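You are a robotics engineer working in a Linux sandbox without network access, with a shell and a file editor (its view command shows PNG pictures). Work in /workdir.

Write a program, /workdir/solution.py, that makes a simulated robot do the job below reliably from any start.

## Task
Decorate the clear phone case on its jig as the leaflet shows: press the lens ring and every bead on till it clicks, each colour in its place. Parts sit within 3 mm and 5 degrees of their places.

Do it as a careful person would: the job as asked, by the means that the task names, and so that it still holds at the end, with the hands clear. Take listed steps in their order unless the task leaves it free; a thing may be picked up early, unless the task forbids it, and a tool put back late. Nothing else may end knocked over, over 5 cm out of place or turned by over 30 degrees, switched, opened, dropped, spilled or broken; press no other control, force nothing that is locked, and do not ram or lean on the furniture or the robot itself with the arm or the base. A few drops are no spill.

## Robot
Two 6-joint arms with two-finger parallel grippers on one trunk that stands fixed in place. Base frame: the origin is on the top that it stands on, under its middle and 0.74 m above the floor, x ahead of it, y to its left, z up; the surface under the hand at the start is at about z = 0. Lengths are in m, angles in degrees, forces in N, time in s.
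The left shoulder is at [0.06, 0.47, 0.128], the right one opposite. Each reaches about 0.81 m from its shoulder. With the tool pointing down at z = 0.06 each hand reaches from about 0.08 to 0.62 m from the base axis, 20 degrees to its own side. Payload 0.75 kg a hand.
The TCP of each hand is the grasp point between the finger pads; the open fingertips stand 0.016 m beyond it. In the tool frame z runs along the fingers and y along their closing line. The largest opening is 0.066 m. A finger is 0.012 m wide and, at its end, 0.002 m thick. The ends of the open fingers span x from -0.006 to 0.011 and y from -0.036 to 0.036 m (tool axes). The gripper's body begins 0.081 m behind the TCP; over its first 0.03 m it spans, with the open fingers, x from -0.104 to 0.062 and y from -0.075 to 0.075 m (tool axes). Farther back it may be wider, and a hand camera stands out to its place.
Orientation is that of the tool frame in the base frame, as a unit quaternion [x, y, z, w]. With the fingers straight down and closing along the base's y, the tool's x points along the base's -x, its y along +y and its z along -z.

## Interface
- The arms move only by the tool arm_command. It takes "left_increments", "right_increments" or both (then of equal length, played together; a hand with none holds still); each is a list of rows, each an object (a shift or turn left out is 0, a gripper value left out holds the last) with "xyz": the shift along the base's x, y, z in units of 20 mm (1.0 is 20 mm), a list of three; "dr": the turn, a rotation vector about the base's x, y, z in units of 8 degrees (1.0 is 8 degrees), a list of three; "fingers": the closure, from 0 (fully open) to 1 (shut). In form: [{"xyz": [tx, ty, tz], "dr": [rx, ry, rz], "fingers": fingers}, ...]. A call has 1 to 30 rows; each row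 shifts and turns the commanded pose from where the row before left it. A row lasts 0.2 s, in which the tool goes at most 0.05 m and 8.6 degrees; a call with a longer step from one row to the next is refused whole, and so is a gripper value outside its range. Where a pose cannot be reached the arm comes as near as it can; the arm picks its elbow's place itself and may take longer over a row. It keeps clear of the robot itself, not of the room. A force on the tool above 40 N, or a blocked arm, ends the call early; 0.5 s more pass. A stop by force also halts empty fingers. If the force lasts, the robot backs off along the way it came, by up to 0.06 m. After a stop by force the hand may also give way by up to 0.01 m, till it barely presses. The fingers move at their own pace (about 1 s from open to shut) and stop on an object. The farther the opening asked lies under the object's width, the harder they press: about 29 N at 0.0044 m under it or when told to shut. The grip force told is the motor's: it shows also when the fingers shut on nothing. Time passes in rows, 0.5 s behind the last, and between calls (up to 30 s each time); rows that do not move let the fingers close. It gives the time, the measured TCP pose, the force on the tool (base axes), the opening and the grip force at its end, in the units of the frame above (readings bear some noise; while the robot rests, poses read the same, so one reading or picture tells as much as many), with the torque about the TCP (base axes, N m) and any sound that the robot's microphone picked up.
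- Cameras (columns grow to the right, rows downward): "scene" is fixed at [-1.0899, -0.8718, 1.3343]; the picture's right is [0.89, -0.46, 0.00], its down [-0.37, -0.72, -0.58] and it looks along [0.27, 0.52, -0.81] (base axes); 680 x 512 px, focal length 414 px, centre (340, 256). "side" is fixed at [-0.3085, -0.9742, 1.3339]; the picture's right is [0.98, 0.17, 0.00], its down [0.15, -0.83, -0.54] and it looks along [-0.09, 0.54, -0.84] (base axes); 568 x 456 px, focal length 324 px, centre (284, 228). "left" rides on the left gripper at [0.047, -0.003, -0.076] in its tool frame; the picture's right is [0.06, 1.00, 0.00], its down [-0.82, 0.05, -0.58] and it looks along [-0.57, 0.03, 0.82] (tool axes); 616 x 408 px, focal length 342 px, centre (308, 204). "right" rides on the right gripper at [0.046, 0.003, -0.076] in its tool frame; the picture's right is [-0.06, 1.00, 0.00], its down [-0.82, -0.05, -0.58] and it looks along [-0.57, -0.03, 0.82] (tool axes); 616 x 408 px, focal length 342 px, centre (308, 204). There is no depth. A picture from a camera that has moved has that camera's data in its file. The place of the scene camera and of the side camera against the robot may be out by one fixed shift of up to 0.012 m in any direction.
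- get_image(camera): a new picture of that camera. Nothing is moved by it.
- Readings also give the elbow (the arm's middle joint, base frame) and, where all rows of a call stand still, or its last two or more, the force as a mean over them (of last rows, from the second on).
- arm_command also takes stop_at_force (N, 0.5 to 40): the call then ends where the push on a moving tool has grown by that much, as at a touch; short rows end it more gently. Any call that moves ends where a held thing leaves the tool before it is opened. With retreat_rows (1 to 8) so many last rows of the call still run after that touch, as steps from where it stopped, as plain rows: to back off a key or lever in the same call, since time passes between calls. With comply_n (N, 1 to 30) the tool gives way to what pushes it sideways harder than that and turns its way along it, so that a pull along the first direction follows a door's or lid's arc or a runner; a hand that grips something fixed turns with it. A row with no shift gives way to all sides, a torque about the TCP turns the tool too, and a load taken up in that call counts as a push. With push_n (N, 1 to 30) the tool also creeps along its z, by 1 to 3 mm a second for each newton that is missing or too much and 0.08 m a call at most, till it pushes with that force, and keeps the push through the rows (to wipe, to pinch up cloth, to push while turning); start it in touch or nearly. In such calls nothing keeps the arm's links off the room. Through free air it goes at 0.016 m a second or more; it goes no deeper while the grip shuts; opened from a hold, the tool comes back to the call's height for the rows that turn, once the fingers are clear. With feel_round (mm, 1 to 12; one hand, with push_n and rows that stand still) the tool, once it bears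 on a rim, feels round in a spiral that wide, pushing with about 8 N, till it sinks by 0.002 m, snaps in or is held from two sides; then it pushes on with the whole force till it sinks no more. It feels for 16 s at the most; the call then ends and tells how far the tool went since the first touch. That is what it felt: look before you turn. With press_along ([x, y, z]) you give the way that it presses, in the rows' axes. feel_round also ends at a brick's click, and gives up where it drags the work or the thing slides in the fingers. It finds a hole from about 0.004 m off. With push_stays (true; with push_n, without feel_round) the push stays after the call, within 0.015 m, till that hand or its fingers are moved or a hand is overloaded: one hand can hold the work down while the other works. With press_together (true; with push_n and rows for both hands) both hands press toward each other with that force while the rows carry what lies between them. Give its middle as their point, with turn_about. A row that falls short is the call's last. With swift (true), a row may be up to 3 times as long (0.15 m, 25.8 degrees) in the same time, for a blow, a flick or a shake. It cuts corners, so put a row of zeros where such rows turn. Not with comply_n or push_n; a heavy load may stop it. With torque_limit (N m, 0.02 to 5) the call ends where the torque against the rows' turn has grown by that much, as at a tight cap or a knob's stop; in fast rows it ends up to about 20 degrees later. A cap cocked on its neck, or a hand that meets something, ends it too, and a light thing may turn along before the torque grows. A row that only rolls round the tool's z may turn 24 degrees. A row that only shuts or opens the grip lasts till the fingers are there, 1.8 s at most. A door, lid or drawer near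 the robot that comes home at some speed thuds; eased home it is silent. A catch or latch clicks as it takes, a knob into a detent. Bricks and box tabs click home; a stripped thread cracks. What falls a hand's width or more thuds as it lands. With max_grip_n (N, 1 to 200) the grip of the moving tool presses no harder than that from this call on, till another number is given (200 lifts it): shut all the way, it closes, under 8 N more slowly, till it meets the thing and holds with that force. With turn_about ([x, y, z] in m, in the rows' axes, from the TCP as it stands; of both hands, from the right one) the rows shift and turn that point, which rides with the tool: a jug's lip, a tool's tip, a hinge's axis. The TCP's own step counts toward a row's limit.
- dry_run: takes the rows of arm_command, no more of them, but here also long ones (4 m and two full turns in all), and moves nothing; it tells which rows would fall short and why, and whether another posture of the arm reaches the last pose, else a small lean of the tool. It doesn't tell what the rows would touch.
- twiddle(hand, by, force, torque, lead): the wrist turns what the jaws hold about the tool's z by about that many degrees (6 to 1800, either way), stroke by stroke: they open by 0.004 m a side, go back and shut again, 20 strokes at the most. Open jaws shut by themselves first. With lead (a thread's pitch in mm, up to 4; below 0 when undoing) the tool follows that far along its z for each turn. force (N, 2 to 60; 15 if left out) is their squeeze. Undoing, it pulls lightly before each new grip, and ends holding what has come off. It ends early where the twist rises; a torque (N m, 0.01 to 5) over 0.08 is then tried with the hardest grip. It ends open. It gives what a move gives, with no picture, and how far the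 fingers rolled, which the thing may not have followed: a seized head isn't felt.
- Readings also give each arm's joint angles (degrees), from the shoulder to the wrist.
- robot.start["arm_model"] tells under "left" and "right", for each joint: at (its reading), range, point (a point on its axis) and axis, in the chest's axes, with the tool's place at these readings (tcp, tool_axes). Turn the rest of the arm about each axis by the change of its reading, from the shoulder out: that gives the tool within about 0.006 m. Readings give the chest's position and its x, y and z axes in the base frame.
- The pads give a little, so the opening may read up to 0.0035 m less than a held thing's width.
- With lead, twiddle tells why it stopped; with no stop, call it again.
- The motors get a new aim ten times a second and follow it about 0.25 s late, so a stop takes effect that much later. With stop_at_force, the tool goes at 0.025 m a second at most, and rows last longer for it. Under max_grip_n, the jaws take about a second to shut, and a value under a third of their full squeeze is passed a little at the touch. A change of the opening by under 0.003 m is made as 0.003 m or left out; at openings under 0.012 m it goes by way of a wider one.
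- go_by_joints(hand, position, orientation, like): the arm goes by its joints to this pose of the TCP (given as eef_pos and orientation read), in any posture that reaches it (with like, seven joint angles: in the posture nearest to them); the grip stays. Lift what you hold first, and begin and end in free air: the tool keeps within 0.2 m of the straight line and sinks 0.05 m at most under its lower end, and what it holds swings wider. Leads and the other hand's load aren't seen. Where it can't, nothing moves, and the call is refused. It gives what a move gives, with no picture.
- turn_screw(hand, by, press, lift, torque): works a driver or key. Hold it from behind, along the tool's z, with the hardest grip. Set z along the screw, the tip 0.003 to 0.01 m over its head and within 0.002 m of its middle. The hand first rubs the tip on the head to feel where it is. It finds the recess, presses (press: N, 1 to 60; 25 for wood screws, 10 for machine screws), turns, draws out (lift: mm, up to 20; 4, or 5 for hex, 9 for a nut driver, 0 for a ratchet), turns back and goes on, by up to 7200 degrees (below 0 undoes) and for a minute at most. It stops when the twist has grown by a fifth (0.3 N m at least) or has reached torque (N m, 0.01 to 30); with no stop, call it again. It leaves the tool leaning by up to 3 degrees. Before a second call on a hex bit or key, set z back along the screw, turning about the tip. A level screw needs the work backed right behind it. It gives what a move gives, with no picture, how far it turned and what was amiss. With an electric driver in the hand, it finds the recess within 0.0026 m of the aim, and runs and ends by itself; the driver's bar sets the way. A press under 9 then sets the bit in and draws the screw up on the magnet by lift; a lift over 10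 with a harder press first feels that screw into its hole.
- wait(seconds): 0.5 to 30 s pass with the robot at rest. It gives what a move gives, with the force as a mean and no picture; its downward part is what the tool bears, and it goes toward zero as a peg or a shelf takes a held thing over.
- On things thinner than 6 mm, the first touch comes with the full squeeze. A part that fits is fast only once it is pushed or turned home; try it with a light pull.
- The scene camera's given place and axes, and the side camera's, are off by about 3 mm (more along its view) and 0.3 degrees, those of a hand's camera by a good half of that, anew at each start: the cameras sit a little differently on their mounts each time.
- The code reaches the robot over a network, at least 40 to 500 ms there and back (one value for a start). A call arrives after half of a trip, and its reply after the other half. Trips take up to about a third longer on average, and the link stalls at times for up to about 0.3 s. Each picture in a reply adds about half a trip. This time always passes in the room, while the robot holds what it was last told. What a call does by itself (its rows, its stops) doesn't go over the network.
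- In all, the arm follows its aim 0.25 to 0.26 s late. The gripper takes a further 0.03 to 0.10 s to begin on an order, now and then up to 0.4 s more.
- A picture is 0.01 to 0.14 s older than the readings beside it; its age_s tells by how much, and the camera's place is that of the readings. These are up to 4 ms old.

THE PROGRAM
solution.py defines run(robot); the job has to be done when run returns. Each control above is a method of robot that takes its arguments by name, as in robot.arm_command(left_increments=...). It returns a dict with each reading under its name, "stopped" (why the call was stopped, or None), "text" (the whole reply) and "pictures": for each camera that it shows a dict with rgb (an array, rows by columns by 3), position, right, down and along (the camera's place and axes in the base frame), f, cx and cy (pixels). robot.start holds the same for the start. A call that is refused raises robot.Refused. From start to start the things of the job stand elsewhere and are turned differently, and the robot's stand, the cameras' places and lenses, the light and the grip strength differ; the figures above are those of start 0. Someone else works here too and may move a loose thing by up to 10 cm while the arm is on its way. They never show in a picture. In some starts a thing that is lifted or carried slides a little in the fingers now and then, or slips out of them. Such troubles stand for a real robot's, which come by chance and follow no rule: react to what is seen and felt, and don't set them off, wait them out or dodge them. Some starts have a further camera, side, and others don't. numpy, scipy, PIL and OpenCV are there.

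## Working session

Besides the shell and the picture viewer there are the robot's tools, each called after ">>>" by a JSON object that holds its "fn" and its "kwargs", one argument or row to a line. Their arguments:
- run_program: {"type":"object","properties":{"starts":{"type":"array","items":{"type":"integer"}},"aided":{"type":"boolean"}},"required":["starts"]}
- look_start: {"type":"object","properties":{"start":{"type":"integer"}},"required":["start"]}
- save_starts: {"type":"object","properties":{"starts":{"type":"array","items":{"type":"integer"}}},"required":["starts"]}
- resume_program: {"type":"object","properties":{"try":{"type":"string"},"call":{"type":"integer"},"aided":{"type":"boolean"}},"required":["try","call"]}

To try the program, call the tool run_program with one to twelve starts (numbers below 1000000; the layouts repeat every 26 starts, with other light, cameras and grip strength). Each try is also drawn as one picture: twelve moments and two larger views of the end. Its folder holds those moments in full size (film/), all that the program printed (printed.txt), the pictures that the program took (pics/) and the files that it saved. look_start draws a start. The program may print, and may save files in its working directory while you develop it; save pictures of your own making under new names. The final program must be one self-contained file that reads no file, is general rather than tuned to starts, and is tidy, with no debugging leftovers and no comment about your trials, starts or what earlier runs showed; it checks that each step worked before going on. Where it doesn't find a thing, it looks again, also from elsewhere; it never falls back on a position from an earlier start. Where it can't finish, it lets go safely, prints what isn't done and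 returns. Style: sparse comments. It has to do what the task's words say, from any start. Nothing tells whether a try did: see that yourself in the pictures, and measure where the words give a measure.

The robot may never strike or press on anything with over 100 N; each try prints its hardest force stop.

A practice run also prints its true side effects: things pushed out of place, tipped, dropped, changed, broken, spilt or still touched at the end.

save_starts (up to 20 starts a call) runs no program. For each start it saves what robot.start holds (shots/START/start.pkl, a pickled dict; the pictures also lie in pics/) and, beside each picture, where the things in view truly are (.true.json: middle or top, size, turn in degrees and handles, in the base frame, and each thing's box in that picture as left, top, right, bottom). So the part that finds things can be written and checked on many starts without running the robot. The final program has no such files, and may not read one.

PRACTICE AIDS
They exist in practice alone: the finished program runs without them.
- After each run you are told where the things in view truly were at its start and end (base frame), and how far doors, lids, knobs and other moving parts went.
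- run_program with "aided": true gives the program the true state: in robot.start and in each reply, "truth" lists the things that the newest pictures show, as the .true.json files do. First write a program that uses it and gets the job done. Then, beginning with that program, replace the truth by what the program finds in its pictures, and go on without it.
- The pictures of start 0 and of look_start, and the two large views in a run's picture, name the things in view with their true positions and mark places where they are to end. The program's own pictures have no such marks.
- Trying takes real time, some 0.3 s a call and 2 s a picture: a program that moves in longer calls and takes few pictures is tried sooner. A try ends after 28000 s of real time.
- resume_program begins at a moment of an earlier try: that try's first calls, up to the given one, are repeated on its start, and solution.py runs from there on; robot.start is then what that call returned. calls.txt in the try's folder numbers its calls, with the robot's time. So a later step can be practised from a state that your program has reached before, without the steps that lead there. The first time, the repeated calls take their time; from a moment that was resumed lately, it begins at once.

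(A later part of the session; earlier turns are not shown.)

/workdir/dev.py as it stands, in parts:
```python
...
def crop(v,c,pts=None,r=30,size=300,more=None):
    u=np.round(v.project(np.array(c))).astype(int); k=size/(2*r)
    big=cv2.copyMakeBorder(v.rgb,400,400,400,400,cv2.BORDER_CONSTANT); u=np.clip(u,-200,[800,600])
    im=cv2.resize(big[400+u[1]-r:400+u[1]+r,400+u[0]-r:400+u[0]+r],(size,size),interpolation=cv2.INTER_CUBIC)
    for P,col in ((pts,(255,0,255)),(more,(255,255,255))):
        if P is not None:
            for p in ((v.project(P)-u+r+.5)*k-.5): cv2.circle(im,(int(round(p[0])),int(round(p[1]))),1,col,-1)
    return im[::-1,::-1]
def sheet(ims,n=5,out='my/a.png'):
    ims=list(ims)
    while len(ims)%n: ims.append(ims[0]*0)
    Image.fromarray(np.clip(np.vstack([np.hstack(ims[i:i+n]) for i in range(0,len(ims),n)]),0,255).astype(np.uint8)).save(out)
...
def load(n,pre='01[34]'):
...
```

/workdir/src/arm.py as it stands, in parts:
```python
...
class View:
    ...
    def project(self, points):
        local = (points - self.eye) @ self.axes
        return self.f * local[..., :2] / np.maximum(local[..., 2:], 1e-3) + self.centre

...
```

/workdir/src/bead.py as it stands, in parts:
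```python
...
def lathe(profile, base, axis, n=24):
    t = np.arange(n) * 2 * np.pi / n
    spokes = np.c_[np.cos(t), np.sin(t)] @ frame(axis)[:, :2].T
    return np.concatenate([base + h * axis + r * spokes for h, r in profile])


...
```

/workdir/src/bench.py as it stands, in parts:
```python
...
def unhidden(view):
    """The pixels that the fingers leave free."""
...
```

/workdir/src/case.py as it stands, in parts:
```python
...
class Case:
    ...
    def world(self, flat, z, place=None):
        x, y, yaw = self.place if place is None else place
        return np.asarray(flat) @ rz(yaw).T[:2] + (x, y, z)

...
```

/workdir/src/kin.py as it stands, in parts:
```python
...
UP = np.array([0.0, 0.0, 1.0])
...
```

```bash
cd /workdir && cat src/bench.py src/exp6.py dev.py
```

```text
CELL, CORNER, CELLS = 0.001, np.array([-0.1, -0.8]), (900, 1600)
WOOD, SHEET, JIG = 0.008, 0.014, 0.02
# A finger in sections along the tool's z: z, least x, greatest x, inner y, outer y.
FINGER = np.array([(-60, -30, 30, 8, 30), (-40, -24, 21, 5.5, 26), (-20, -16, 15, 3.5, 17),
                   (0, -8, 11, 1.5, 7.5), (16, -1.5, 8.5, 0, 1.5)]) / 1000


def box(*spans):
    return np.stack(np.meshgrid(*(np.linspace(a, b, 2 + (b - a) // 16) for a, b in spans)), -1).reshape(-1, 3) / 1000


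BODY = np.concatenate([box((-38, 28), (-78, 78), (-103, -73)), box((28, 62), (-15, 15), (-95, -68)),
                       box((-106, -38), (-25, 25), (-140, -94)), box((-40, 40), (-40, 40), (-240, -110))])
FINGER_SKIN = np.array([(x, y, z) for z in np.r_[-60:-10:5, -10:17:2] / 1000
                        for x0, x1, y0, y1 in [[np.interp(z, FINGER[:, 0], column) for column in FINGER.T[1:]]]
                        for x in np.linspace(x0, x1, 6) for y in np.linspace(y0, y1, 3)])


def fingers(opening):
    return [(FINGER_SKIN + (0, opening / 2, 0)) * (1, side, 1) for side in (1, -1)]


def cells(points):
    return np.clip(np.round((np.asarray(points)[..., :2] - CORNER) / CELL), 0, np.subtract(CELLS, 1)).astype(np.int32)


def level(heights, points):
    index = cells(points)
    return heights[index[..., 1], index[..., 0]]


def disc(size):
    return cv2.getStructuringElement(cv2.MORPH_ELLIPSE, (size, size))


class Relief:
    """Heights of all that stands on the bench, for telling whether the gripper fits somewhere."""

    def __init__(self, heights):
        self.heights = heights
        self.near, self.wide = cv2.dilate(heights, disc(5)), cv2.dilate(heights, np.ones((19, 19)))

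    def clear(self, p, R, opening, margin):
        points = p + np.concatenate([BODY, *fingers(opening)]) @ R.T
        return np.min(points[:, 2] - level(self.wide, points)) > margin


def white_balance(views):
    pixels = np.concatenate([view.rgb[::4, ::4].reshape(-1, 3) for view in views])
    top, low = pixels.max(axis=1), pixels.min(axis=1)
    pale = pixels[(top > 150) & (top < 245) & (low > 0.76 * top) & (pixels[:, 1] < 1.1 * pixels[:, 0])]
    return np.median(pale[:, 1:2] / pale, axis=0) if len(pale) > 200 else np.ones(3)


def unhidden(view):
    """The pixels that the fingers leave free."""
    mask, (p, R) = np.ones(view.rgb.shape[:2], np.uint8), view.tool
    for finger in fingers(view.width):
        pixels = np.clip(view.project(p + finger @ R.T), -3000, 3000).astype(np.int32)
        cv2.fillConvexPoly(mask, cv2.convexHull(pixels), 0)
    return mask


def overhead(view, image, z):
    """The image laid out on the bench's grid, as if all of it were at this height."""
    lens = np.array([[view.f, 0, view.centre[0]], [0, view.f, view.centre[1]], [0, 0, 1]])
    plane = np.c_[(CELL, 0, 0), (0, CELL, 0), np.r_[CORNER, z] - view.eye]
    return cv2.warpPerspective(image, lens @ view.axes.T @ plane, CELLS, flags=cv2.WARP_INVERSE_MAP | cv2.INTER_LINEAR)


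def tidy(mask, gap, least):
    mask = cv2.morphologyEx(mask.astype(np.uint8), cv2.MORPH_OPEN, disc(5))
    return cv2.morphologyEx(cv2.morphologyEx(mask, cv2.MORPH_CLOSE, disc(gap)), cv2.MORPH_OPEN, disc(least))


def draw_slabs(heights, mask, z):
    """Draw the mask's patches at this height, the board-sized ones as the rectangles that fit them."""
    count, labels, stats, _ = cv2.connectedComponentsWithStats(mask)
    for i in range(1, count):
        if not 10000 < stats[i, cv2.CC_STAT_AREA] < 36000:
            heights[labels == i] = z
            continue
        points = np.argwhere(labels == i)[:, ::-1] + np.random.default_rng(0).uniform(-0.5, 0.5, (stats[i, 4], 2))
        options = []
        for yaw in np.arange(0, 90, 0.5) * DEG:
            turned = np.round(points @ rz(yaw)[:2, :2]).astype(int) + 2000
            counts = [np.bincount(column) for column in turned.T]
            options.append((sum(np.sum(np.diff(c, append=0) ** 2) for c in counts), yaw, counts))
        _, yaw, counts = max(options, key=lambda option: option[0])
        (x0, x1), (y0, y1) = (np.flatnonzero(c > 0.45 * c.max())[[0, -1]] - 2000 for c in counts)
        corners = np.array([(x0, y0), (x1, y0), (x1, y1), (x0, y1)]) @ rz(yaw)[:2, :2].T
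        cv2.fillConvexPoly(heights, np.round(corners).astype(np.int32), z)


class Bench:
    """A height map carved from pictures: where the green top or bare wood is seen, the space above it is free."""

    def __init__(self):
        self.votes = {z: np.zeros(CELLS[::-1], np.float32) for z in (WOOD, SHEET)}

    def note(self, views):
        fresh = dict.fromkeys(self.votes, 0)
        for view in views:
            r, g, b = cv2.split(cv2.GaussianBlur(view.rgb, (0, 0), 0.8) + 5)
            rows, columns = np.indices(r.shape)
            steep = view.rays(np.stack([columns, rows], -1))[:, 2].reshape(r.shape) < -0.42
            gaudy = cv2.dilate(sum(colour_masks(view).values()), disc(7))
            valid = steep & (unhidden(view) > 0) & (g > 40) & (gaudy == 0)
            top = valid & (g > 1.16 * r) & (g > 0.97 * b)
            wood = valid & ~top & (r > 1.16 * b) & (r > 1.03 * g)
            white = valid & ~top & ~wood & (g > 85) & (b < 1.25 * r) & (r < 1.3 * b)
            for z, solid, free in ((WOOD, wood | white, top), (SHEET, white, top | wood)):
                fresh[z] = fresh[z] + overhead(view, solid - np.float32(2.5) * free, z)
        for z, votes in self.votes.items():
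            self.votes[z] = np.clip(votes, -0.9, 0.9) + fresh[z]

    def rebuild(self, case):
        heights, off_jig = np.zeros(CELLS[::-1], np.float32), np.ones(CELLS[::-1], np.uint8)
        case.draw(off_jig, (0, 0), (0.1, 0.065), 0)
        white = self.votes[SHEET] > 0
        upper = tidy(off_jig & white, 21, 25) | tidy(off_jig & (self.votes[SHEET] >= 0), 3, 41)
        count, labels, stats, _ = cv2.connectedComponentsWithStats(upper)
        area = stats[:, cv2.CC_STAT_AREA]
        sheet = (area < 26000) & (np.bincount(labels[white], minlength=count) > 0.7 * area)
        self.tall = cv2.morphologyEx(upper & (~sheet & (area > 2500))[labels], cv2.MORPH_CLOSE, np.ones((61, 61)))
        draw_slabs(heights, tidy(off_jig & (self.votes[WOOD] > 0) & (self.tall == 0), 9, 25), WOOD)
        draw_slabs(heights, upper & sheet[labels], SHEET)
        slope = SHEET + 1.8 * CELL * cv2.distanceTransform(self.tall, cv2.DIST_L2, 3)
        heights = np.where(self.tall, np.minimum(slope, 0.12), heights)
        # The leaflet leans back from its foot, and its sides are sheer.
        far = cells(case.world((0.1, 0), 0))[0]
        depth = np.cumsum(np.maximum.accumulate(self.tall[:, far:], axis=1), axis=1)
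        heights[:, far:] = np.where(depth, np.minimum(SHEET + 1.6 * CELL * depth, 0.28), heights[:, far:])
        for centre, half, z in JIG_PARTS:
            case.draw(heights, centre, half, z)
        cv2.circle(heights, cells((0, 0)).tolist(), 70, 1.0, -1)
        self.heights = heights

    def hit(self, view, pixel, above):
        """Where a thing seen at this pixel lies if it is so far above what bears it; None on leaflet or cloth."""
        for z in (PLATE, JIG, SHEET, WOOD, 0):
            point = view.ground(pixel, z + above)[0]
            if level(self.heights, point) > z - 0.001:
                return None if level(self.tall, point) else point

import pickle,time
np.set_printoptions(suppress=True,linewidth=200,precision=2)
SAVE={'truth':{}}
def keep(k,v): SAVE.setdefault(k,[]).append(v); return v
def plain(v):
    v.refresh(); return dict(rgb=v.rgb,eye=v.eye,axes=v.axes,f=v.f,centre=v.centre,tool=v.arm.pose(v.q),width=v.width,name=v.arm.name,truth=v.truth,q=v.q)
def look(self):
    for _ in range(4):
        r=self.robot.get_image(camera=self.name); view=View(self,r['pictures'][self.name])
        for t in r.get('truth',[]): SAVE['truth'][(t['name'],)+tuple(np.round(t['centre'],2))]=t
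        view.truth=r.get('truth',[])
        drift, self.q = np.linalg.norm(view.eye - self.camera(self.q)[0]), view.q
        print('%.1f'%(drift*1000),end=' ',file=LOG)
        if drift<0.0004: break
    return view
Arm.look=look
SIGHT = unit([-0.33, 0, 0.94])

class Job:
    def __init__(self, robot):
        self.arms = [Arm(robot, "right"), Arm(robot, "left")]
        x = CORNER[0] + CELL * np.arange(CELLS[0])
        heights = np.tile(np.clip((x - 0.45) * 1.7, 0.04, 0.28).astype(np.float32), (CELLS[1], 1))
        cv2.circle(heights, cells((0, 0)).tolist(), 70, 1.0, -1)
        self.relief = Relief(heights)

    def travel(self, arm, goal, opening=None):
        for lift in (0, 12, 25):
            raised = np.array([0, -lift * DEG, 0, 0, 0, 0])
            stops = [arm.q, arm.q + raised, goal + raised, goal] if lift else [arm.q, goal]
            path = [q for a, b in zip(stops, stops[1:]) for q in arm.between(a, b)]
            if all(self.relief.clear(*arm.pose(q), arm.width, 0.01) for q in path[:-1]):
                return arm.follow(path, None if opening is None else closure(opening))
        raise Trouble("no free way for the arm")

    def park(self, arm):
        self.travel(arm, arm.joints(np.array([0.27, arm.side * 0.5, 0.25]), attitude(0, 0)))

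    def vantages(self, arm, target, distance, leans):
        """Reachable postures that look at the target, as (joints, direction from the target to the camera)."""
        found = []
        for lean in leans:
            for azimuth in range(0, 360, 30 if lean else 360):
                swing = rotmat(rz(azimuth * DEG) @ (0, lean * DEG, 0))
                for heading in range(0, 360, 30):
                    R = swing @ attitude(heading * DEG, np.arcsin(SIGHT[0]))
                    p = target - R @ (arm.mount + SIGHT * distance)
                    q = arm.joints(p, R, -4 * DEG)
                    if q is not None and self.relief.clear(p, R, 0.066, 0.015):
                        found.append((q, swing @ UP))
        return sorted(found, key=lambda v: np.linalg.norm((v[0] - arm.q) * (2, 2, 2, 1, 1, 0.7)))

    def look_at(self, arm, target, distance, earlier=()):
        """A view from as steeply above as the arm can get, and from another side than the earlier ones."""
        for lean in (0, 20, 35, 48):
            for q, way in self.vantages(arm, target, distance, [lean]):
                if all(way @ unit(view.eye - target) < np.cos(33 * DEG) for view in earlier):
                    self.travel(arm, q)
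                    return arm.look()
        raise Trouble("no place to look from")

    def find_case(self, arm):
        for y in (-0.02, -0.14, 0.1, -0.26, 0.2):
            target, views = np.array([0.32, y, PLATE]), []
            for _ in range(4):
                view = keep('find',self.look_at(arm, target, 0.26, views[1:]))
                views.append(view)
                matches = match_lattice(view.ground(dark_spots(view.rgb), PLATE))
                if not matches or matches[0][0] < 7:
                    break
                count, centre, yaw, pairs = matches[0]
                if count == len(HOLES):
                    return Case(centre, yaw)
                target = np.r_[centre, PLATE]
        raise Trouble("the phone case is not to be seen")

    def calibrate(self, arm):
        sightings = []
        for heading, azimuth, tilt, distance in ((0, 0, 5, 0.25), (-50, 0, 10, 0.22), (-100, -50, 25, 0.2), (-140, 0, 35, 0.18),
                (-30, -70, 35, 0.2), (0, 0, 35, 0.17), (40, 60, 30, 0.22), (100, 20, 15, 0.16), (140, 0, 35, 0.2)):
            target = self.case.world((0, 0), PLATE)
            outward = np.arctan2(*(target - arm.shoulder)[1::-1])
            for more in (0, 10, 20):
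                R = (rotmat(rz(outward) @ (0, -more * DEG, 0)) @ rotmat(rz(outward - arm.side * azimuth * DEG) @ (0, -tilt * DEG, 0))
                     @ attitude(outward - arm.side * heading * DEG, 0))
                p = target - R @ (arm.mount + SIGHT * distance)
                q = arm.joints(p, R)
                if q is not None and self.relief.clear(p, R, 0.066, 0.015):
                    self.travel(arm, q)
                    sighting = self.case.sight(keep('cal',arm.look()))
                    if sighting:
                        sightings.append(sighting)
                        errors = self.case.calibrate(arm, sightings, arm is self.arms[0])
                    break
        a=arm; print(arm.name,np.array(errors),[len(s[1]) for s in sightings],self.case.place*1000,a.cal[:6]/DEG,a.cal[6:9]*1000,a.cal[9:11]/DEG,a.cal[11:14]*1000,file=LOG)

def run(robot):
  global LOG
  LOG=open('log.txt','w')
  try:
    for t in robot.start['truth']: SAVE['truth'][(t['name'],)+tuple(np.round(t['centre'],2))]=t
    J=Job(robot); R,L=J.arms
    J.park(L); J.case=J.find_case(R)
    for arm in J.arms:
        J.calibrate(arm)
        for x,y in ((-.13,.08),(0,.08),(.12,.08),(.12,.28),(0,.28),(-.13,.28)):
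            keep('survey',J.look_at(arm,J.case.world((x,y*arm.side),0),0.28))
        T=[t for t in SAVE['truth'].values() if (t['name'].endswith('bead') or t['name']=='lens ring') and t['centre'][1]*arm.side>0]
        for t in T:
            vs=[]
            try:
                for k in range(3 if t['tilt']!=90 else 2): vs.append(J.look_at(arm,np.array(t['centre']),0.17,vs))
            except Trouble as e: print(t,e,file=LOG)
            SAVE.setdefault('part',[]).append((t,[plain(v) for v in vs]))
        J.park(arm)
    SAVE['case']=J.case.place; SAVE['cals']=[a.cal for a in J.arms]
  finally:
    for k in ('find','cal','survey'): SAVE[k]=[plain(v) for v in SAVE.get(k,[])]
    pickle.dump(SAVE,open('log.pkl','wb')); LOG.close()
for f in ('kin','arm','case','bead','bench'): exec(open(f'/workdir/src/{f}.py').read())
import pickle,time
from PIL import Image
np.set_printoptions(suppress=True,linewidth=200,precision=2)
def mk(d):
    v=View.__new__(View); v.__dict__.update(d); return v
def crop(v,c,pts=None,r=30,size=300,more=None):
    u=np.round(v.project(np.array(c))).astype(int); k=size/(2*r)
    big=cv2.copyMakeBorder(v.rgb,400,400,400,400,cv2.BORDER_CONSTANT); u=np.clip(u,-200,[800,600])
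    im=cv2.resize(big[400+u[1]-r:400+u[1]+r,400+u[0]-r:400+u[0]+r],(size,size),interpolation=cv2.INTER_CUBIC)
    for P,col in ((pts,(255,0,255)),(more,(255,255,255))):
        if P is not None:
            for p in ((v.project(P)-u+r+.5)*k-.5): cv2.circle(im,(int(round(p[0])),int(round(p[1]))),1,col,-1)
    return im[::-1,::-1]
def sheet(ims,n=5,out='my/a.png'):
    ims=list(ims)
    while len(ims)%n: ims.append(ims[0]*0)
    Image.fromarray(np.clip(np.vstack([np.hstack(ims[i:i+n]) for i in range(0,len(ims),n)]),0,255).astype(np.uint8)).save(out)
def ang(a): return np.array([np.arccos(np.clip(a[2],-1,1)),np.arctan2(a[1],a[0])])/DEG
import glob
def load(n,pre='01[34]'):
    S=pickle.load(open(glob.glob(f'/workdir/runs/{pre}_start{n}/log.pkl')[-1],'rb'))
    case=Case(S['case'][:2],S['case'][2]); c=[t for t in S['truth'].values() if t['name']=='bead phone case'][0]['centre']
    S['to']=lambda p: case.world(np.array(p[:2])-c[:2],p[2]); S['C']=case
    for k in ('cal','survey','find'): S[k]=[mk(d) for d in S[k]]
    for nm in ('left','right'):
        vs=[v for k in ('cal','survey','find') for v in S[k] if v.name==nm]
        for v in vs: v.rgb=v.rgb.astype(np.float32)
        g=white_balance([v for v in S['cal'] if v.name==nm]).astype(np.float32); S['gain'+nm]=g
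        for v in vs: v.rgb=np.minimum(v.rgb*g,255*g.min())
    S['part']=[(t,[mk(d) for d in ds]) for t,ds in S['part']]
    for t,vs in S['part']:
        for v in vs: g=S['gain'+v.name]; v.rgb=np.minimum(v.rgb*g,255*g.min())
    return S
SETS=(12,14,15,18,23,17,20,7)

def show_map(h):
    im=cv2.applyColorMap(np.interp(h,[0,.008,.014,.036,.06,.3],[0,60,100,170,210,255]).astype(np.uint8),cv2.COLORMAP_TURBO)[...,::-1]
    return np.ascontiguousarray(im)
def upright(im,k=.5): return cv2.resize(np.ascontiguousarray(im.transpose(1,0,2)[::-1,::-1]),None,fx=k,fy=k,interpolation=cv2.INTER_AREA)
```

```bash
cd /workdir && cat src/exp4.py src/exp4a.py src/exp5.py; cat z7.py z8.py z9.py mont.py; cat start0/pics/000_right.true.json 2>/dev/null | head -50; ls shots | head -40
```

```text
GAIN=np.array([43,265,227,78,37,10.4])
def push(a,base,F,point):
    J=jacobian(a.q+a.cal[:6]); J[:3]+=np.cross(J[3:].T,a.pose()[1]@point).T
    a.send([base+J[:3].T@F/GAIN]*2)
def at(a,pt): p,R=a.pose(); return p+R@pt
def measure(a,c,col):
    vs=[]
    for hd,tilt in ((-30,0),(60,-15),(90,25)):
        Rr=attitude(hd*DEG,tilt*DEG)
        if go(a,aimed(a,c,Rr,0.15),Rr): vs.append(a.look())
    return fit_bead(vs,col,np.array(c))
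def watch(L,target):
    Rr=attitude(-90*DEG,55*DEG); p=aimed(L,target,Rr,0.17)
    go(L,p+[0,0.03,0.1],Rr); go(L,p,Rr)
def insert(R,L,hole,Rr,tip,offsets,tag):
    go(R,hole+[0,0,0.06]-Rr@tip,Rr); watch(L,hole)
    for off in offsets:
        goal=hole+np.r_[off,2]/1000
        R.glide(goal+[0,0,0.001]-Rr@tip,Rr); ok=R.settle(goal,Rr,tip,(0.0003,0.0003,0.001)); e0=(at(R,tip)-hole)*1000
        keep(tag,L.look()); SAVE[tag][-1].update(hole=hole,other=R.pose(),tip=tip)
        R.glide(goal-[0,0,0.008]-Rr@tip,Rr,0.002)
        print(tag,off,ok,e0,'->',(at(R,tip)-hole)*1000,R.force,R.width,R.clicks)
        keep(tag,L.look()); SAVE[tag][-1].update(hole=hole,other=R.pose(),tip=tip)
        if (at(R,tip)-hole)[2]<-0.002: break
    base=R.order.copy()
    for F in range(3,22,3):
        push(R,base,np.array([0,0,-F]),tip); print(' F',F,(at(R,tip)-hole)*1000,rotvec(R.pose()[1]@Rr.T)/DEG,R.force,R.width,R.clicks)
        if R.clicks: break
    keep(tag,L.look()); SAVE[tag][-1].update(hole=hole,other=R.pose(),tip=tip)
    R.send([base]*2)
def release(R,L,hole,tag,tip):
    R.grip(0.02); p,Rr=R.pose(); R.glide(p+[0,0,0.06],Rr); R.clicks=0
    keep(tag,L.look()); SAVE[tag][-1].update(hole=hole,other=R.pose(),tip=tip); R.grip(0)
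    Rr=attitude(90*DEG,0); pt=np.array([0.0035,0,0.016]); goal=hole+[0,0,0.018]
    go(R,goal+[0,0,0.02]-Rr@pt,Rr); R.glide(goal+[0,0,.002]-Rr@pt,Rr); R.settle(goal,Rr,pt); R.glide(goal-[0,0,.005]-Rr@pt,Rr,0.002)
    base=R.order.copy()
    for F in range(0,28,3):
        push(R,base,np.array([0,0,-F]),pt); print(' P',F,(at(R,pt)-hole)*1000,rotvec(R.pose()[1]@Rr.T)/DEG,R.force,R.width,R.clicks)
        if F in (0,12,27): keep(tag,L.look()); SAVE[tag][-1].update(hole=hole,other=R.pose(),tip=pt+[0,0,.018])
    R.send([base]*2); R.glide(goal+[0,0,.03]-Rr@pt,Rr)
    keep(tag,L.look()); SAVE[tag][-1].update(hole=hole,other=R.pose(),tip=tip)
    R.grip(0.066)
def run(robot):
  try:
    L,R,case=setup(robot)
    b,a,s=measure(R,(0.305,-0.145,0.019),'green'); print(b,a,s)
    b=np.r_[(b+0.006*a)[:2],0.014]; a=UP
    Rr=attitude(0,0); pt=np.array([0.0035,0,0.016]); goal=b+0.002*a
    go(R,goal+[0,0,0.04]-Rr@pt,Rr,closure(0.024)); R.glide(goal+[0,0,.002]-Rr@pt,Rr); print(R.settle(goal,Rr,pt,(.0005,.0005,.0005)))
    keep('hand',R.look()); R.grip(0); R.grip(0); p,Rt=R.pose(); print('width',R.width); keep('hand',R.look())
    bt,at_=Rt.T@(b-p),Rt.T@a; print(bt*1000,at_)
    R.glide(p+[0,0,0.08],Rr); v=R.look(); keep('hand',v); p,Rt=R.pose(); b2,a2,s=track_bead([v],'green',p+Rt@bt,Rt@at_,spread=(.001,.05)); print(Rt.T@(b2-p)*1000,Rt.T@a2,s)
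    tip=bt-PEG*at_; tip[1]=0
    insert(R,L,case.holes[5],attitude(90*DEG,0),tip,[(0,0)]*3,'e1')
    release(R,L,case.holes[5],'e1',tip)
    b,a,s=measure(R,(0.402,-0.13,0.015),'yellow'); print(b,a,s)
    Rr=attitude(np.arctan2(a[1],a[0]),-45*DEG); goal=b+0.0048*a-0.0018*UP
    go(R,goal+[0,0,0.04]-Rr@pt,Rr,closure(0.024)); R.glide(goal+[0,0,.003]-Rr@pt,Rr); print(R.settle(goal,Rr,pt,(.0005,.0005,.0005)))
    keep('hand',R.look()); R.grip(0); R.grip(0); p,Rt=R.pose(); print('width',R.width); keep('hand',R.look())
    bt,at_=Rt.T@(b-p),Rt.T@a; print(bt*1000,at_)
    R.glide(p+[0,0,0.08],Rr); v=R.look(); keep('hand',v); p,Rt=R.pose(); b2,a2,s=track_bead([v],'yellow',p+Rt@bt,Rt@at_,spread=(.001,.05)); print(Rt.T@(b2-p)*1000,Rt.T@a2,s)
    tip=Rt.T@(b2-PEG*a2-p)
    insert(R,L,case.holes[11],attitude(90*DEG,45*DEG),tip,[(0,0),(1,0),(-1,0),(0,1),(0,-1),(0,0)],'e2')
    release(R,L,case.holes[11],'e2',tip)
  finally:
    pickle.dump(SAVE,open('log.pkl','wb'))
GAIN=np.array([43,265,227,78,37,10.4])
def push(a,base,F,point):
    J=jacobian(a.q+a.cal[:6]); J[:3]+=np.cross(J[3:].T,a.pose()[1]@point).T
    a.send([base+J[:3].T@F/GAIN]*2)
def at(a,pt): p,R=a.pose(); return p+R@pt
def measure(a,c,col):
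    vs=[]
    for hd,tilt in ((-30,0),(60,-15),(90,25)):
        Rr=attitude(hd*DEG,tilt*DEG)
        if go(a,aimed(a,c,Rr,0.15),Rr): vs.append(a.look())
    return fit_bead(vs,col,np.array(c))
import time
def jac(a,point):
    J=jacobian(a.q+a.cal[:6]); J[:3]+=np.cross(J[3:].T,a.pose()[1]@point).T; return J
def stir(a,hole,Rr,tip,rad,mu,per=5,n=28,depth=0.006):
    J=jac(a,tip); z0=(at(a,tip)-hole)[2]; orders=[]
    q0=a.joints(hole+[0,0,z0]-Rr@tip,Rr); q1=a.joints(hole-[0,0,depth]-Rr@tip,Rr)
    a.lean=np.clip((q1-q0)/(0.3*DEG),-1,1)*[0,1,1,0,0,0]
    for k in range(1,n+1):
        t=k/n; z=z0*max(0,1-k/3)-depth*t
        d=np.array([np.cos(2*np.pi*k/per),np.sin(2*np.pi*k/per),0])*(k<n)
        q=a.joints(hole+[0,0,z]+rad*d-Rr@tip,Rr)
        orders.append(q+a.droop(q)+a.trim+FRICTION*a.lean+J[:3].T@(d*mu*t)/GAIN)
    a.send(orders+orders[-1:])
def run(robot):
  try:
    L,R,case=setup(robot); pt=np.array([0.0035,0,0.016])
    b,a,s=measure(R,(0.402,-0.13,0.015),'yellow')
    Rr=attitude(np.arctan2(a[1],a[0]),-45*DEG); goal=b+0.0048*a-0.0018*UP
    go(R,goal+[0,0,0.04]-Rr@pt,Rr,closure(0.024)); R.glide(goal+[0,0,.003]-Rr@pt,Rr); R.settle(goal,Rr,pt,(.0005,.0005,.0005))
    R.grip(0); R.grip(0); p,Rt=R.pose()
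    bt,at_=Rt.T@(b-p),Rt.T@a
    R.glide(p+[0,0,0.08],Rr)
    def inhand():
        v=R.look(); keep('hand',v); p,Rt=R.pose(); b2,a2,s=track_bead([v],'yellow',p+Rt@bt,Rt@at_,spread=(.001,.1)); print('  hand',Rt.T@(b2-p)*1000,Rt.T@a2,round(s,2))
        return Rt.T@(b2-PEG*a2-p)
    tip=inhand(); hole=case.holes[8]; Rr=attitude(20*DEG,45*DEG)
    go(R,hole+[0,0,0.04]-Rr@tip,Rr)
    def ready(off=(0,0)):
        R.glide(hole+[0,0,0.012]-Rr@tip,Rr); g=hole+np.r_[off,3]/1000; R.glide(g-Rr@tip,Rr); R.settle(g,Rr,tip,(.0006,.0006,.001),6); return (at(R,tip)-hole)*1000
    for rad,mu in ((0.0015,0),(0.003,0),(0.0015,1.5),(0.0015,3)):
        out=[]
        for k in range(7):
            e0=ready(); t=time.time(); stir(R,hole,Rr,tip,rad,mu); print(rad,mu,e0,(at(R,tip)-hole)*1000,round(time.time()-t,1))
        R.glide(hole+[0,0,0.02]-Rr@tip,Rr); inhand()
    for off in ((0,0),(1.5,0),(0,1.5),(-1.5,0),(0,-1.5),(2,2)):
        e0=ready(off); t=time.time()
        r=robot.arm_command(right_increments=[{}]*2,push_n=10,feel_round=4,press_along=[0,0,-1]); R.read(r)
        print('feel',e0,(at(R,tip)-hole)*1000,rotvec(R.pose()[1]@Rr.T)/DEG,round(time.time()-t,1),[l for l in r['text'].split('\n') if not l.startswith(('left','right_','chest'))])
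        R.rebase(); R.glide(at(R,tip)+[0,0,0.03]-Rr@tip,Rr); print('  after',(at(R,tip)-hole)*1000,rotvec(R.pose()[1]@Rr.T)/DEG)
        R.settle(hole+[0,0,.025],Rr,tip,(.001,.001,.002),25); inhand(); print('  trim',R.trim/DEG)
  finally:
    pickle.dump(SAVE,open('log.pkl','wb'))
from dev import *
rng=np.random.default_rng(0)
for n in SETS:
    S=load(n); C=S['C']
    for side,vs in ((-1,S['survey'][:6]),(1,S['survey'][6:])):
        out=[]
        for nm,x,y,z in (('table',(-.16,.13),(.27,.36),0),('gap',(-.09,.09),(.068,.095),0),('wood',(.05,.095),(.11,.24),.008),('sheet',(-.085,.035),(.115,.235),.014)):
            P=C.world(np.c_[rng.uniform(*x,3000),side*rng.uniform(*y,3000)],z); px=[]
            for v in vs:
                u=v.project(P); ok=(u[:,0]>0)&(u[:,0]<615)&(u[:,1]>0)&((u[:,1]<120)|((np.abs(u[:,0]-308)<90)&(u[:,1]<250)))
                if ok.any(): px.append(sample(cv2.GaussianBlur(v.rgb,(0,0),.7),u[ok]))
            px=np.concatenate(px)+5; 
            out.append('%s gr%s rb%s v%s'%(nm,np.percentile(np.log(px[:,1]/px[:,0]),[8,92]),np.percentile(np.log(px[:,0]/px[:,2]),[8,92]),np.percentile(px.max(1),[8,92]).astype(int)))
        print(n,side,' '.join(out))
    st={}
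    for t,ds in S['part']:
        if 'bead' not in t['name']: continue
        for d in ds:
            v=mk(d); a=rz((t['yaw']-90)*DEG)@ry(t['tilt']*DEG)@UP
            u=v.project(S['to'](t['centre'])+.002*a)+rng.uniform(-7,7,(200,2)); px=sample(cv2.GaussianBlur(v.rgb,(0,0),.7),u)
            st.setdefault(t['name'][:3],[]).append(cv2.cvtColor(px[None].astype(np.float32),cv2.COLOR_RGB2HSV)[0])
    print('    ',' '.join('%s h%s s%s'%(k,np.percentile((np.concatenate(x)[:,0]+30)%360-30,[15,85]).astype(int),np.percentile(np.concatenate(x)[:,1],[15,50])) for k,x in sorted(st.items())))
from dev import *
ims=[]
for n in SETS:
    S=load(n); B=Bench(); t=time.time(); B.note(S['cal']+S['survey']); t1=time.time(); h=B.heights(S['C']); print(n,S['gainleft'],S['gainright'],t1-t,time.time()-t1)
    im=show_map(h)
    for t in S['truth'].values():
        if t['name'].endswith('bead') or t['name']=='lens ring': cv2.circle(im,cells(S['to'](t['centre'])).tolist(),7 if 'bead' in t['name'] else 17,(255,255,255),2)
        if 'bead board' in t['name'] or 'leaflet' in t['name']:
            c=[S['to'](np.array(t['centre'])+rz(t['yaw']*DEG)@(np.array(t['size'])*[a,b,0]/2)) for a,b in ((1,1),(1,-1),(-1,-1),(-1,1))]; cv2.polylines(im,[cells(c)],True,(255,255,255),1)
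    ims.append(upright(im))
sheet(ims,2)
from dev import *
ims=[]
for n in SETS:
    S=load(n); B=Bench(); B.note(S['cal']+S['survey']); t=time.time(); B.rebuild(S['C']); t1=time.time()
    pats=[read_pattern(v) for v in S['cal']+S['survey']+[v for t,vs in S['part'] for v in vs]]
    print(n,round(t1-t,2),round(time.time()-t1,2),[(i,''.join(c[0] for c in p)) for i,p in enumerate(pats) if p])
    found=[]
    for v in S['survey']:
        for col,px,r,area in colour_blobs(v):
            p=B.hit(v,px,0.007)
            if p is None or v.rays(px)[0,2]>-.6: continue
            k=(p-v.eye)@v.axes[:,2]/v.f
            if not(.0035<r*k<.009 and area*k*k<600e-6): continue
            for f in found:
                if f[0]==col and np.linalg.norm(f[1][0]-p)<.014: f[1].append(p); break
            else: found.append((col,[p],round(r*k*1000,1),int(area*k*k*1e6)))
    T=[t for t in S['truth'].values() if t['name'].endswith('bead')]
    out=[]
    for f in found:
        d=[np.linalg.norm((np.mean(f[1],0)-S['to'](t['centre']))[:2]) if t['name'].startswith(f[0]) else 1 for t in T]
        out.append('%s%d:%.0f'%(f[0][0],len(f[1]),min(d)*1000)+('' if min(d)<.01 else str((f[1][0]-S['C'].world((0,0),0))*1000)+str(f[2:])))
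    print('  ',len(T),len(found),' '.join(out))
    t=[t for t in S['truth'].values() if t['name']=='lens ring'][0]; c=S['to'](t['centre'])
    sp=sorted([s for v in S['survey'] for s in ring_spots(v) if level(B.heights,s[1])<.015],key=lambda s:-s[0])
    print('   ring',[(round(s[0],2),int(np.linalg.norm((s[1]-c)[:2])*1000)) for s in sp[:7]])
    for t,vs in S['part']:
        if t['name']=='lens ring':
            sp=max([s for s in ring_spots(vs[0]) if level(B.heights,s[1])<.015],key=lambda s:s[0])
            for k in (2,3):
                b,a,s=fit_ring(vs[:k],sp[1]); print('   ',round(sp[0],2),(b+a*.0045-S['to'](t['centre']))*1000,ang(a),t['tilt'],round(s,2))
            ims+=[crop(v,b+a*.005,lathe([(RING_HEIGHT,r) for r in RING],b,a),r=50) for v in vs]
sheet(ims,6)
import sys
from PIL import Image
def mont(files,out,cols=2,scale=1,rot=180,crop=None):
    ims=[Image.open(f).convert('RGB') for f in files]
    if crop: ims=[i.crop(crop) for i in ims]
    ims=[i.rotate(rot) for i in ims]
    w,h=ims[0].size; w=int(w*scale); h=int(h*scale)
    W=Image.new('RGB',(w*cols,h*((len(ims)+cols-1)//cols)))
    for k,i in enumerate(ims): W.paste(i.resize((w,h),Image.LANCZOS),(w*(k%cols),h*(k//cols)))
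    W.save(out)
0
1
10
11
12
13
14
15
16
17
18
19
2
20
21
22
23
24
25
26
27
28
3
4
5
6
7
8
9
```

View /workdir/start0/pics/000_side.png

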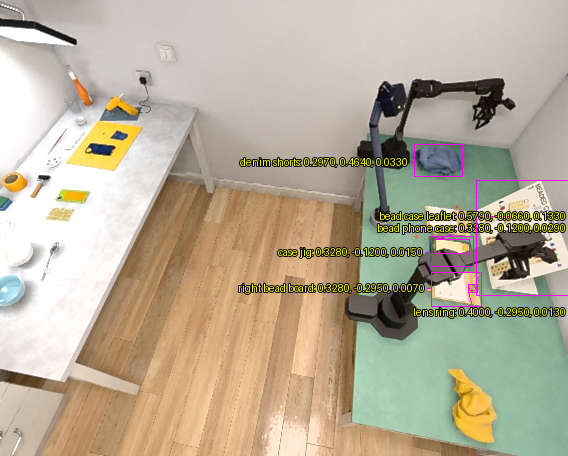

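```bash
cd /workdir && cat > z10.py <<'E'
from dev import *
S=load(7)
sheet([v.rgb[::-1,::-1] for v in [S['cal'][i] for i in (0,4,5,7)]+[S['survey'][i] for i in (1,4)]],2)
for t in S['truth'].values(): print(t['name'],t['centre'],t.get('size'),t.get('yaw'),t.get('tilt'))
E
python3 z10.py
```

```text
lens ring [0.431, -0.206, 0.012] [0.034, 0.034, 0.009] 61.0 27
green bead [0.373, -0.349, 0.007] [0.014, 0.013, 0.018] 134.0 90
green bead [0.387, 0.132, 0.015] [0.014, 0.013, 0.018] -48.0 90
red bead [0.341, 0.049, 0.008] [0.014, 0.013, 0.018] 0.0 118
green bead [0.352, 0.201, 0.019] [0.014, 0.013, 0.018] -90.0 0
yellow bead [0.305, -0.147, 0.019] [0.014, 0.013, 0.018] -90.0 0
red bead [0.421, 0.111, 0.015] [0.014, 0.013, 0.018] 79.0 90
green bead [0.402, 0.17, 0.015] [0.014, 0.013, 0.018] 29.0 90
bead phone case [0.328, -0.02, 0.029] [0.079, 0.156, 0.015] -90.0 0
left bead board [0.33, 0.153, 0.007] [0.15, 0.2, 0.014] -90.0 0
case jig [0.328, -0.02, 0.015] [0.12, 0.19, 0.03] -90.0 0
right bead board [0.328, -0.195, 0.007] [0.15, 0.2, 0.014] -90.0 0
bead case leaflet [0.591, 0.07, 0.133] [0.42, 0.193, 0.265] -86.0 0
yellow bead [0.294, -0.091, 0.007] [0.014, 0.013, 0.018] 79.0 90
blue bead [0.201, -0.105, 0.007] [0.014, 0.013, 0.018] 163.0 90
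denim shorts [0.297, 0.564, 0.033] None None None
purple bead [0.216, -0.264, 0.007] [0.014, 0.013, 0.018] 75.0 90
red bead [0.197, 0.095, 0.007] [0.014, 0.013, 0.018] -3.0 90
green bead [0.23, -0.178, 0.015] [0.014, 0.013, 0.018] 55.0 90
yellow bead [0.22, 0.233, 0.007] [0.014, 0.013, 0.018] 37.0 90
lens board [0.098, 0.135, -0.136] [0.19, 0.18, 0.008] -90.0 0
shutter remote [0.03, 0.075, -0.122] [0.048, 0.03, 0.02] -90.0 0
fill light [0.03, 0.185, -0.121] [0.064, 0.024, 0.022] -90.0 0
round tape measure [0.068, 0.01, -0.253] [0.05, 0.05, 0.018] -90.0 0
yellow bead [0.209, 0.187, 0.007] [0.014, 0.013, 0.018] 47.0 90
yellow bead [0.235, 0.146, 0.015] [0.014, 0.013, 0.018] -99.0 106
folded shorts [0.164, -0.275, -0.23] [0.317, 0.278, 0.016] -89.0 0
folded shorts [0.156, -0.278, -0.246] [0.317, 0.278, 0.016] -91.0 0
denim board [0.168, -0.27, -0.258] [0.33, 0.31, 0.008] -90.0 0
cloth tray [0.138, -0.47, -0.125] [0.215, 0.255, 0.03] -90.0 0
yellow backdrop cloth [0.332, -0.657, 0.027] None None None
```

View /workdir/my/a.png

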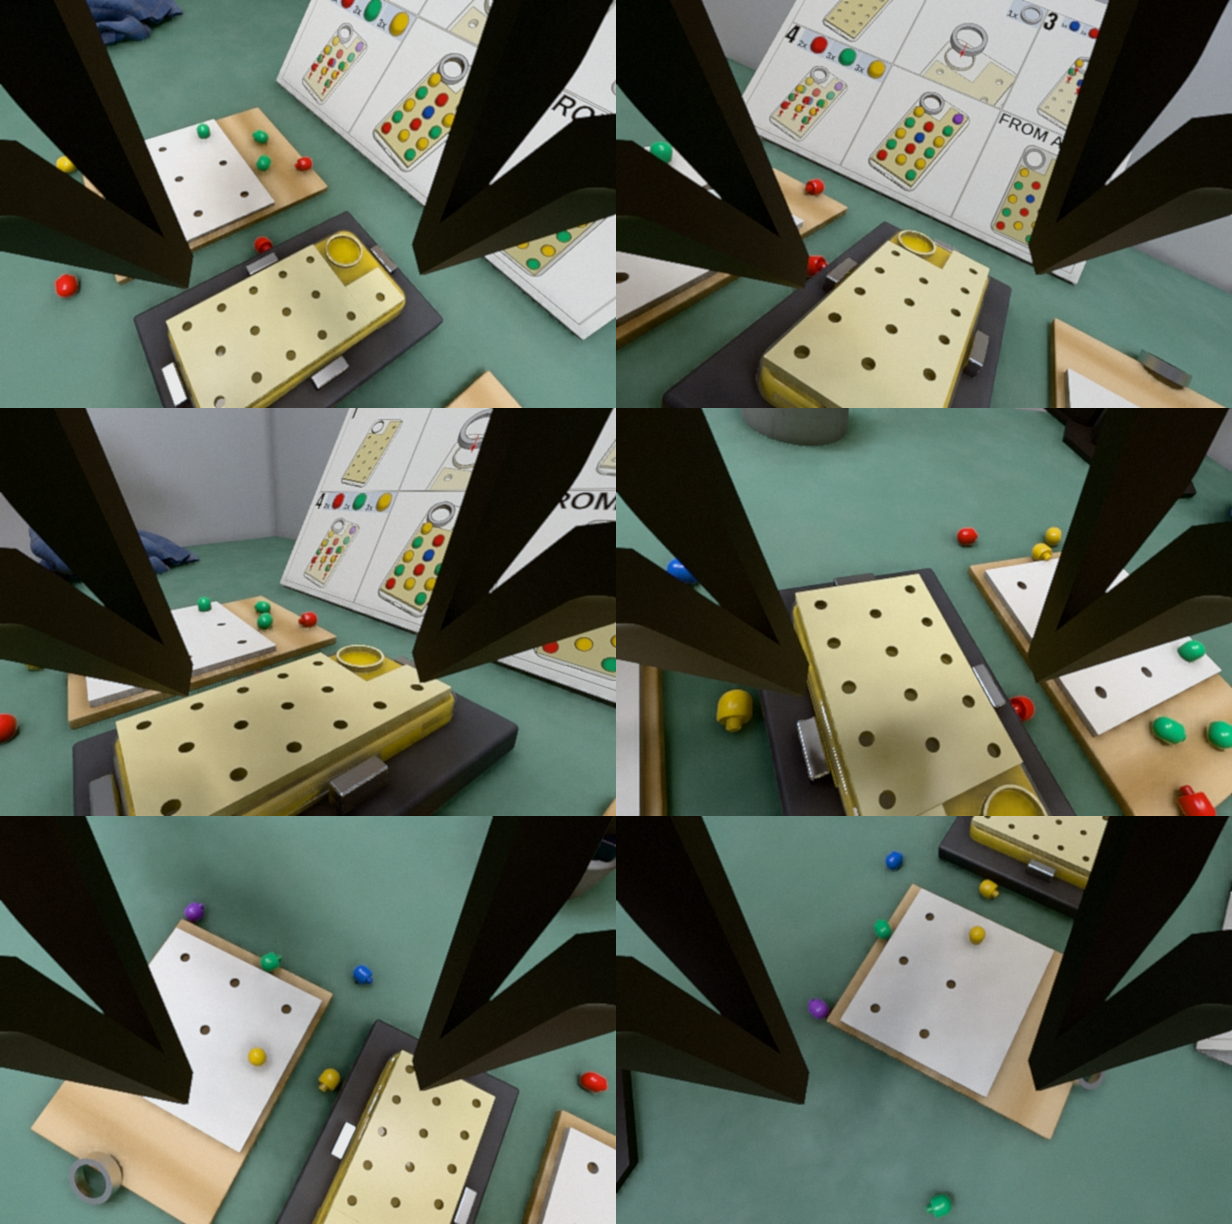

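```bash
cd /workdir && cat > z10.py <<'E'
from dev import *
ims=[]
for n in (7,14):
    S=load(n); C=S['C']
    c=C.world((0.0565,0.02),0.031)
    vs=[v for v in S['cal'] if 40<v.project(c)[0]<570 and 40<v.project(c)[1]<380 and unhidden(v)[tuple(v.project(c).astype(int)[::-1])]]
    vs.sort(key=lambda v:np.linalg.norm(v.eye-c))
    for v in vs[:4]: ims.append(crop(v,c,lathe([(0,.013),(.004,.013)],c,UP,16),r=45,size=400))
for n in (7,14,17,20):
    S=load(n)
    for t,vs in S['part']:
        if t['name']=='lens ring':
            ims+=[crop(v,S['to'](t['centre']),r=45,size=400) for v in vs[:2]]; print(t)
sheet(ims,4)
E
python3 z10.py; ls pics start0/pics shots/0 shots/0/pics; cat shots/0/pics/*side.true.json | head -c 1500
```

```text
{'name': 'lens ring', 'centre': [0.431, -0.206, 0.012], 'size': [0.034, 0.034, 0.009], 'yaw': 61.0, 'tilt': 27, 'foot_top_z': [-0.003, 0.026]}
{'name': 'lens ring', 'centre': [0.437, -0.121, 0.009], 'size': [0.034, 0.034, 0.009], 'yaw': -12.0, 'tilt': 16, 'foot_top_z': [-0.002, 0.02]}
{'name': 'lens ring', 'centre': [0.4, -0.245, 0.013], 'size': [0.034, 0.034, 0.009], 'yaw': -90.0, 'tilt': 0, 'foot_top_z': [0.008, 0.017]}
{'name': 'lens ring', 'centre': [0.389, -0.151, 0.013], 'size': [0.034, 0.034, 0.009], 'yaw': -52.0, 'tilt': 0, 'foot_top_z': [0.008, 0.017]}
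pics:

shots/0:
pics
start.pkl

shots/0/pics:
000_left.json
000_left.png
000_left.true.json
000_right.json
000_right.png
000_right.true.json
000_scene.json
000_scene.png
000_scene.true.json
000_side.json
000_side.png
000_side.true.json

start0/pics:
000_left.json
000_left.png
000_right.json
000_right.png
000_scene.json
000_scene.png
000_side.json
000_side.png
{"time_s": 0.0, "things": [{"name": "lens ring", "centre": [0.4, -0.295, 0.013], "size": [0.034, 0.034, 0.009], "yaw": -90.0, "tilt": 0, "foot_top_z": [0.008, 0.017], "box": [468, 284, 477, 292]}, {"name": "yellow bead", "centre": [0.425, -0.233, 0.015], "size": [0.014, 0.013, 0.018], "yaw": 127.0, "tilt": 90, "foot_top_z": [0.008, 0.021]}, {"name": "blue bead", "centre": [0.387, -0.19, 0.007], "size": [0.014, 0.013, 0.018], "yaw": 85.0, "tilt": 90, "foot_top_z": [-0.003, 0.016]}, {"name": "denim shorts", "centre": [0.297, 0.464, 0.033], "corners": [[0.192, 0.518, 0.001], [0.223, 0.371, 0.034], [0.447, 0.426, 0.002], [0.421, 0.545, 0.003]], "top_z": 0.115, "own_corners": [[0.287, 0.418, 0.001], [0.417, 0.427, 0.001], [0.416, 0.532, 0.006], [0.267, 0.557, 0.002]], "lies_open": 0.18, "neck": [0.373, 0.484, 0.001], "box": [414, 144, 462, 176]}, {"name": "right bead board", "centre": [0.328, -0.295, 0.007], "size": [0.15, 0.2, 0.014], "yaw": -90.0, "tilt": 0, "foot_top_z": [0.0, 0.014], "box": [431, 272, 481, 306]}, {"name": "bead phone case", "centre": [0.328, -0.12, 0.029], "size": [0.079, 0.156, 0.015], "yaw": -90.0, "tilt": 0, "foot_top_z": [0.021, 0.036], "box": [435, 239, 470, 253]}, {"name": "case jig", "centre": [0.328, -0.12, 0.015], "size": [0.12, 0.19, 0.03], "yaw": -90.0, "tilt": 0, "foot_top_z": [0.0, 0.03], "box": [429, 236, 473, 266]}, {"name": "bead case leaflet", "centre": [0.579, -0.066, 0.133], "size":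 [0.42, 0.193, 0.265], "yaw": -88.0, "tilt": 0, "foot_top_z"
```

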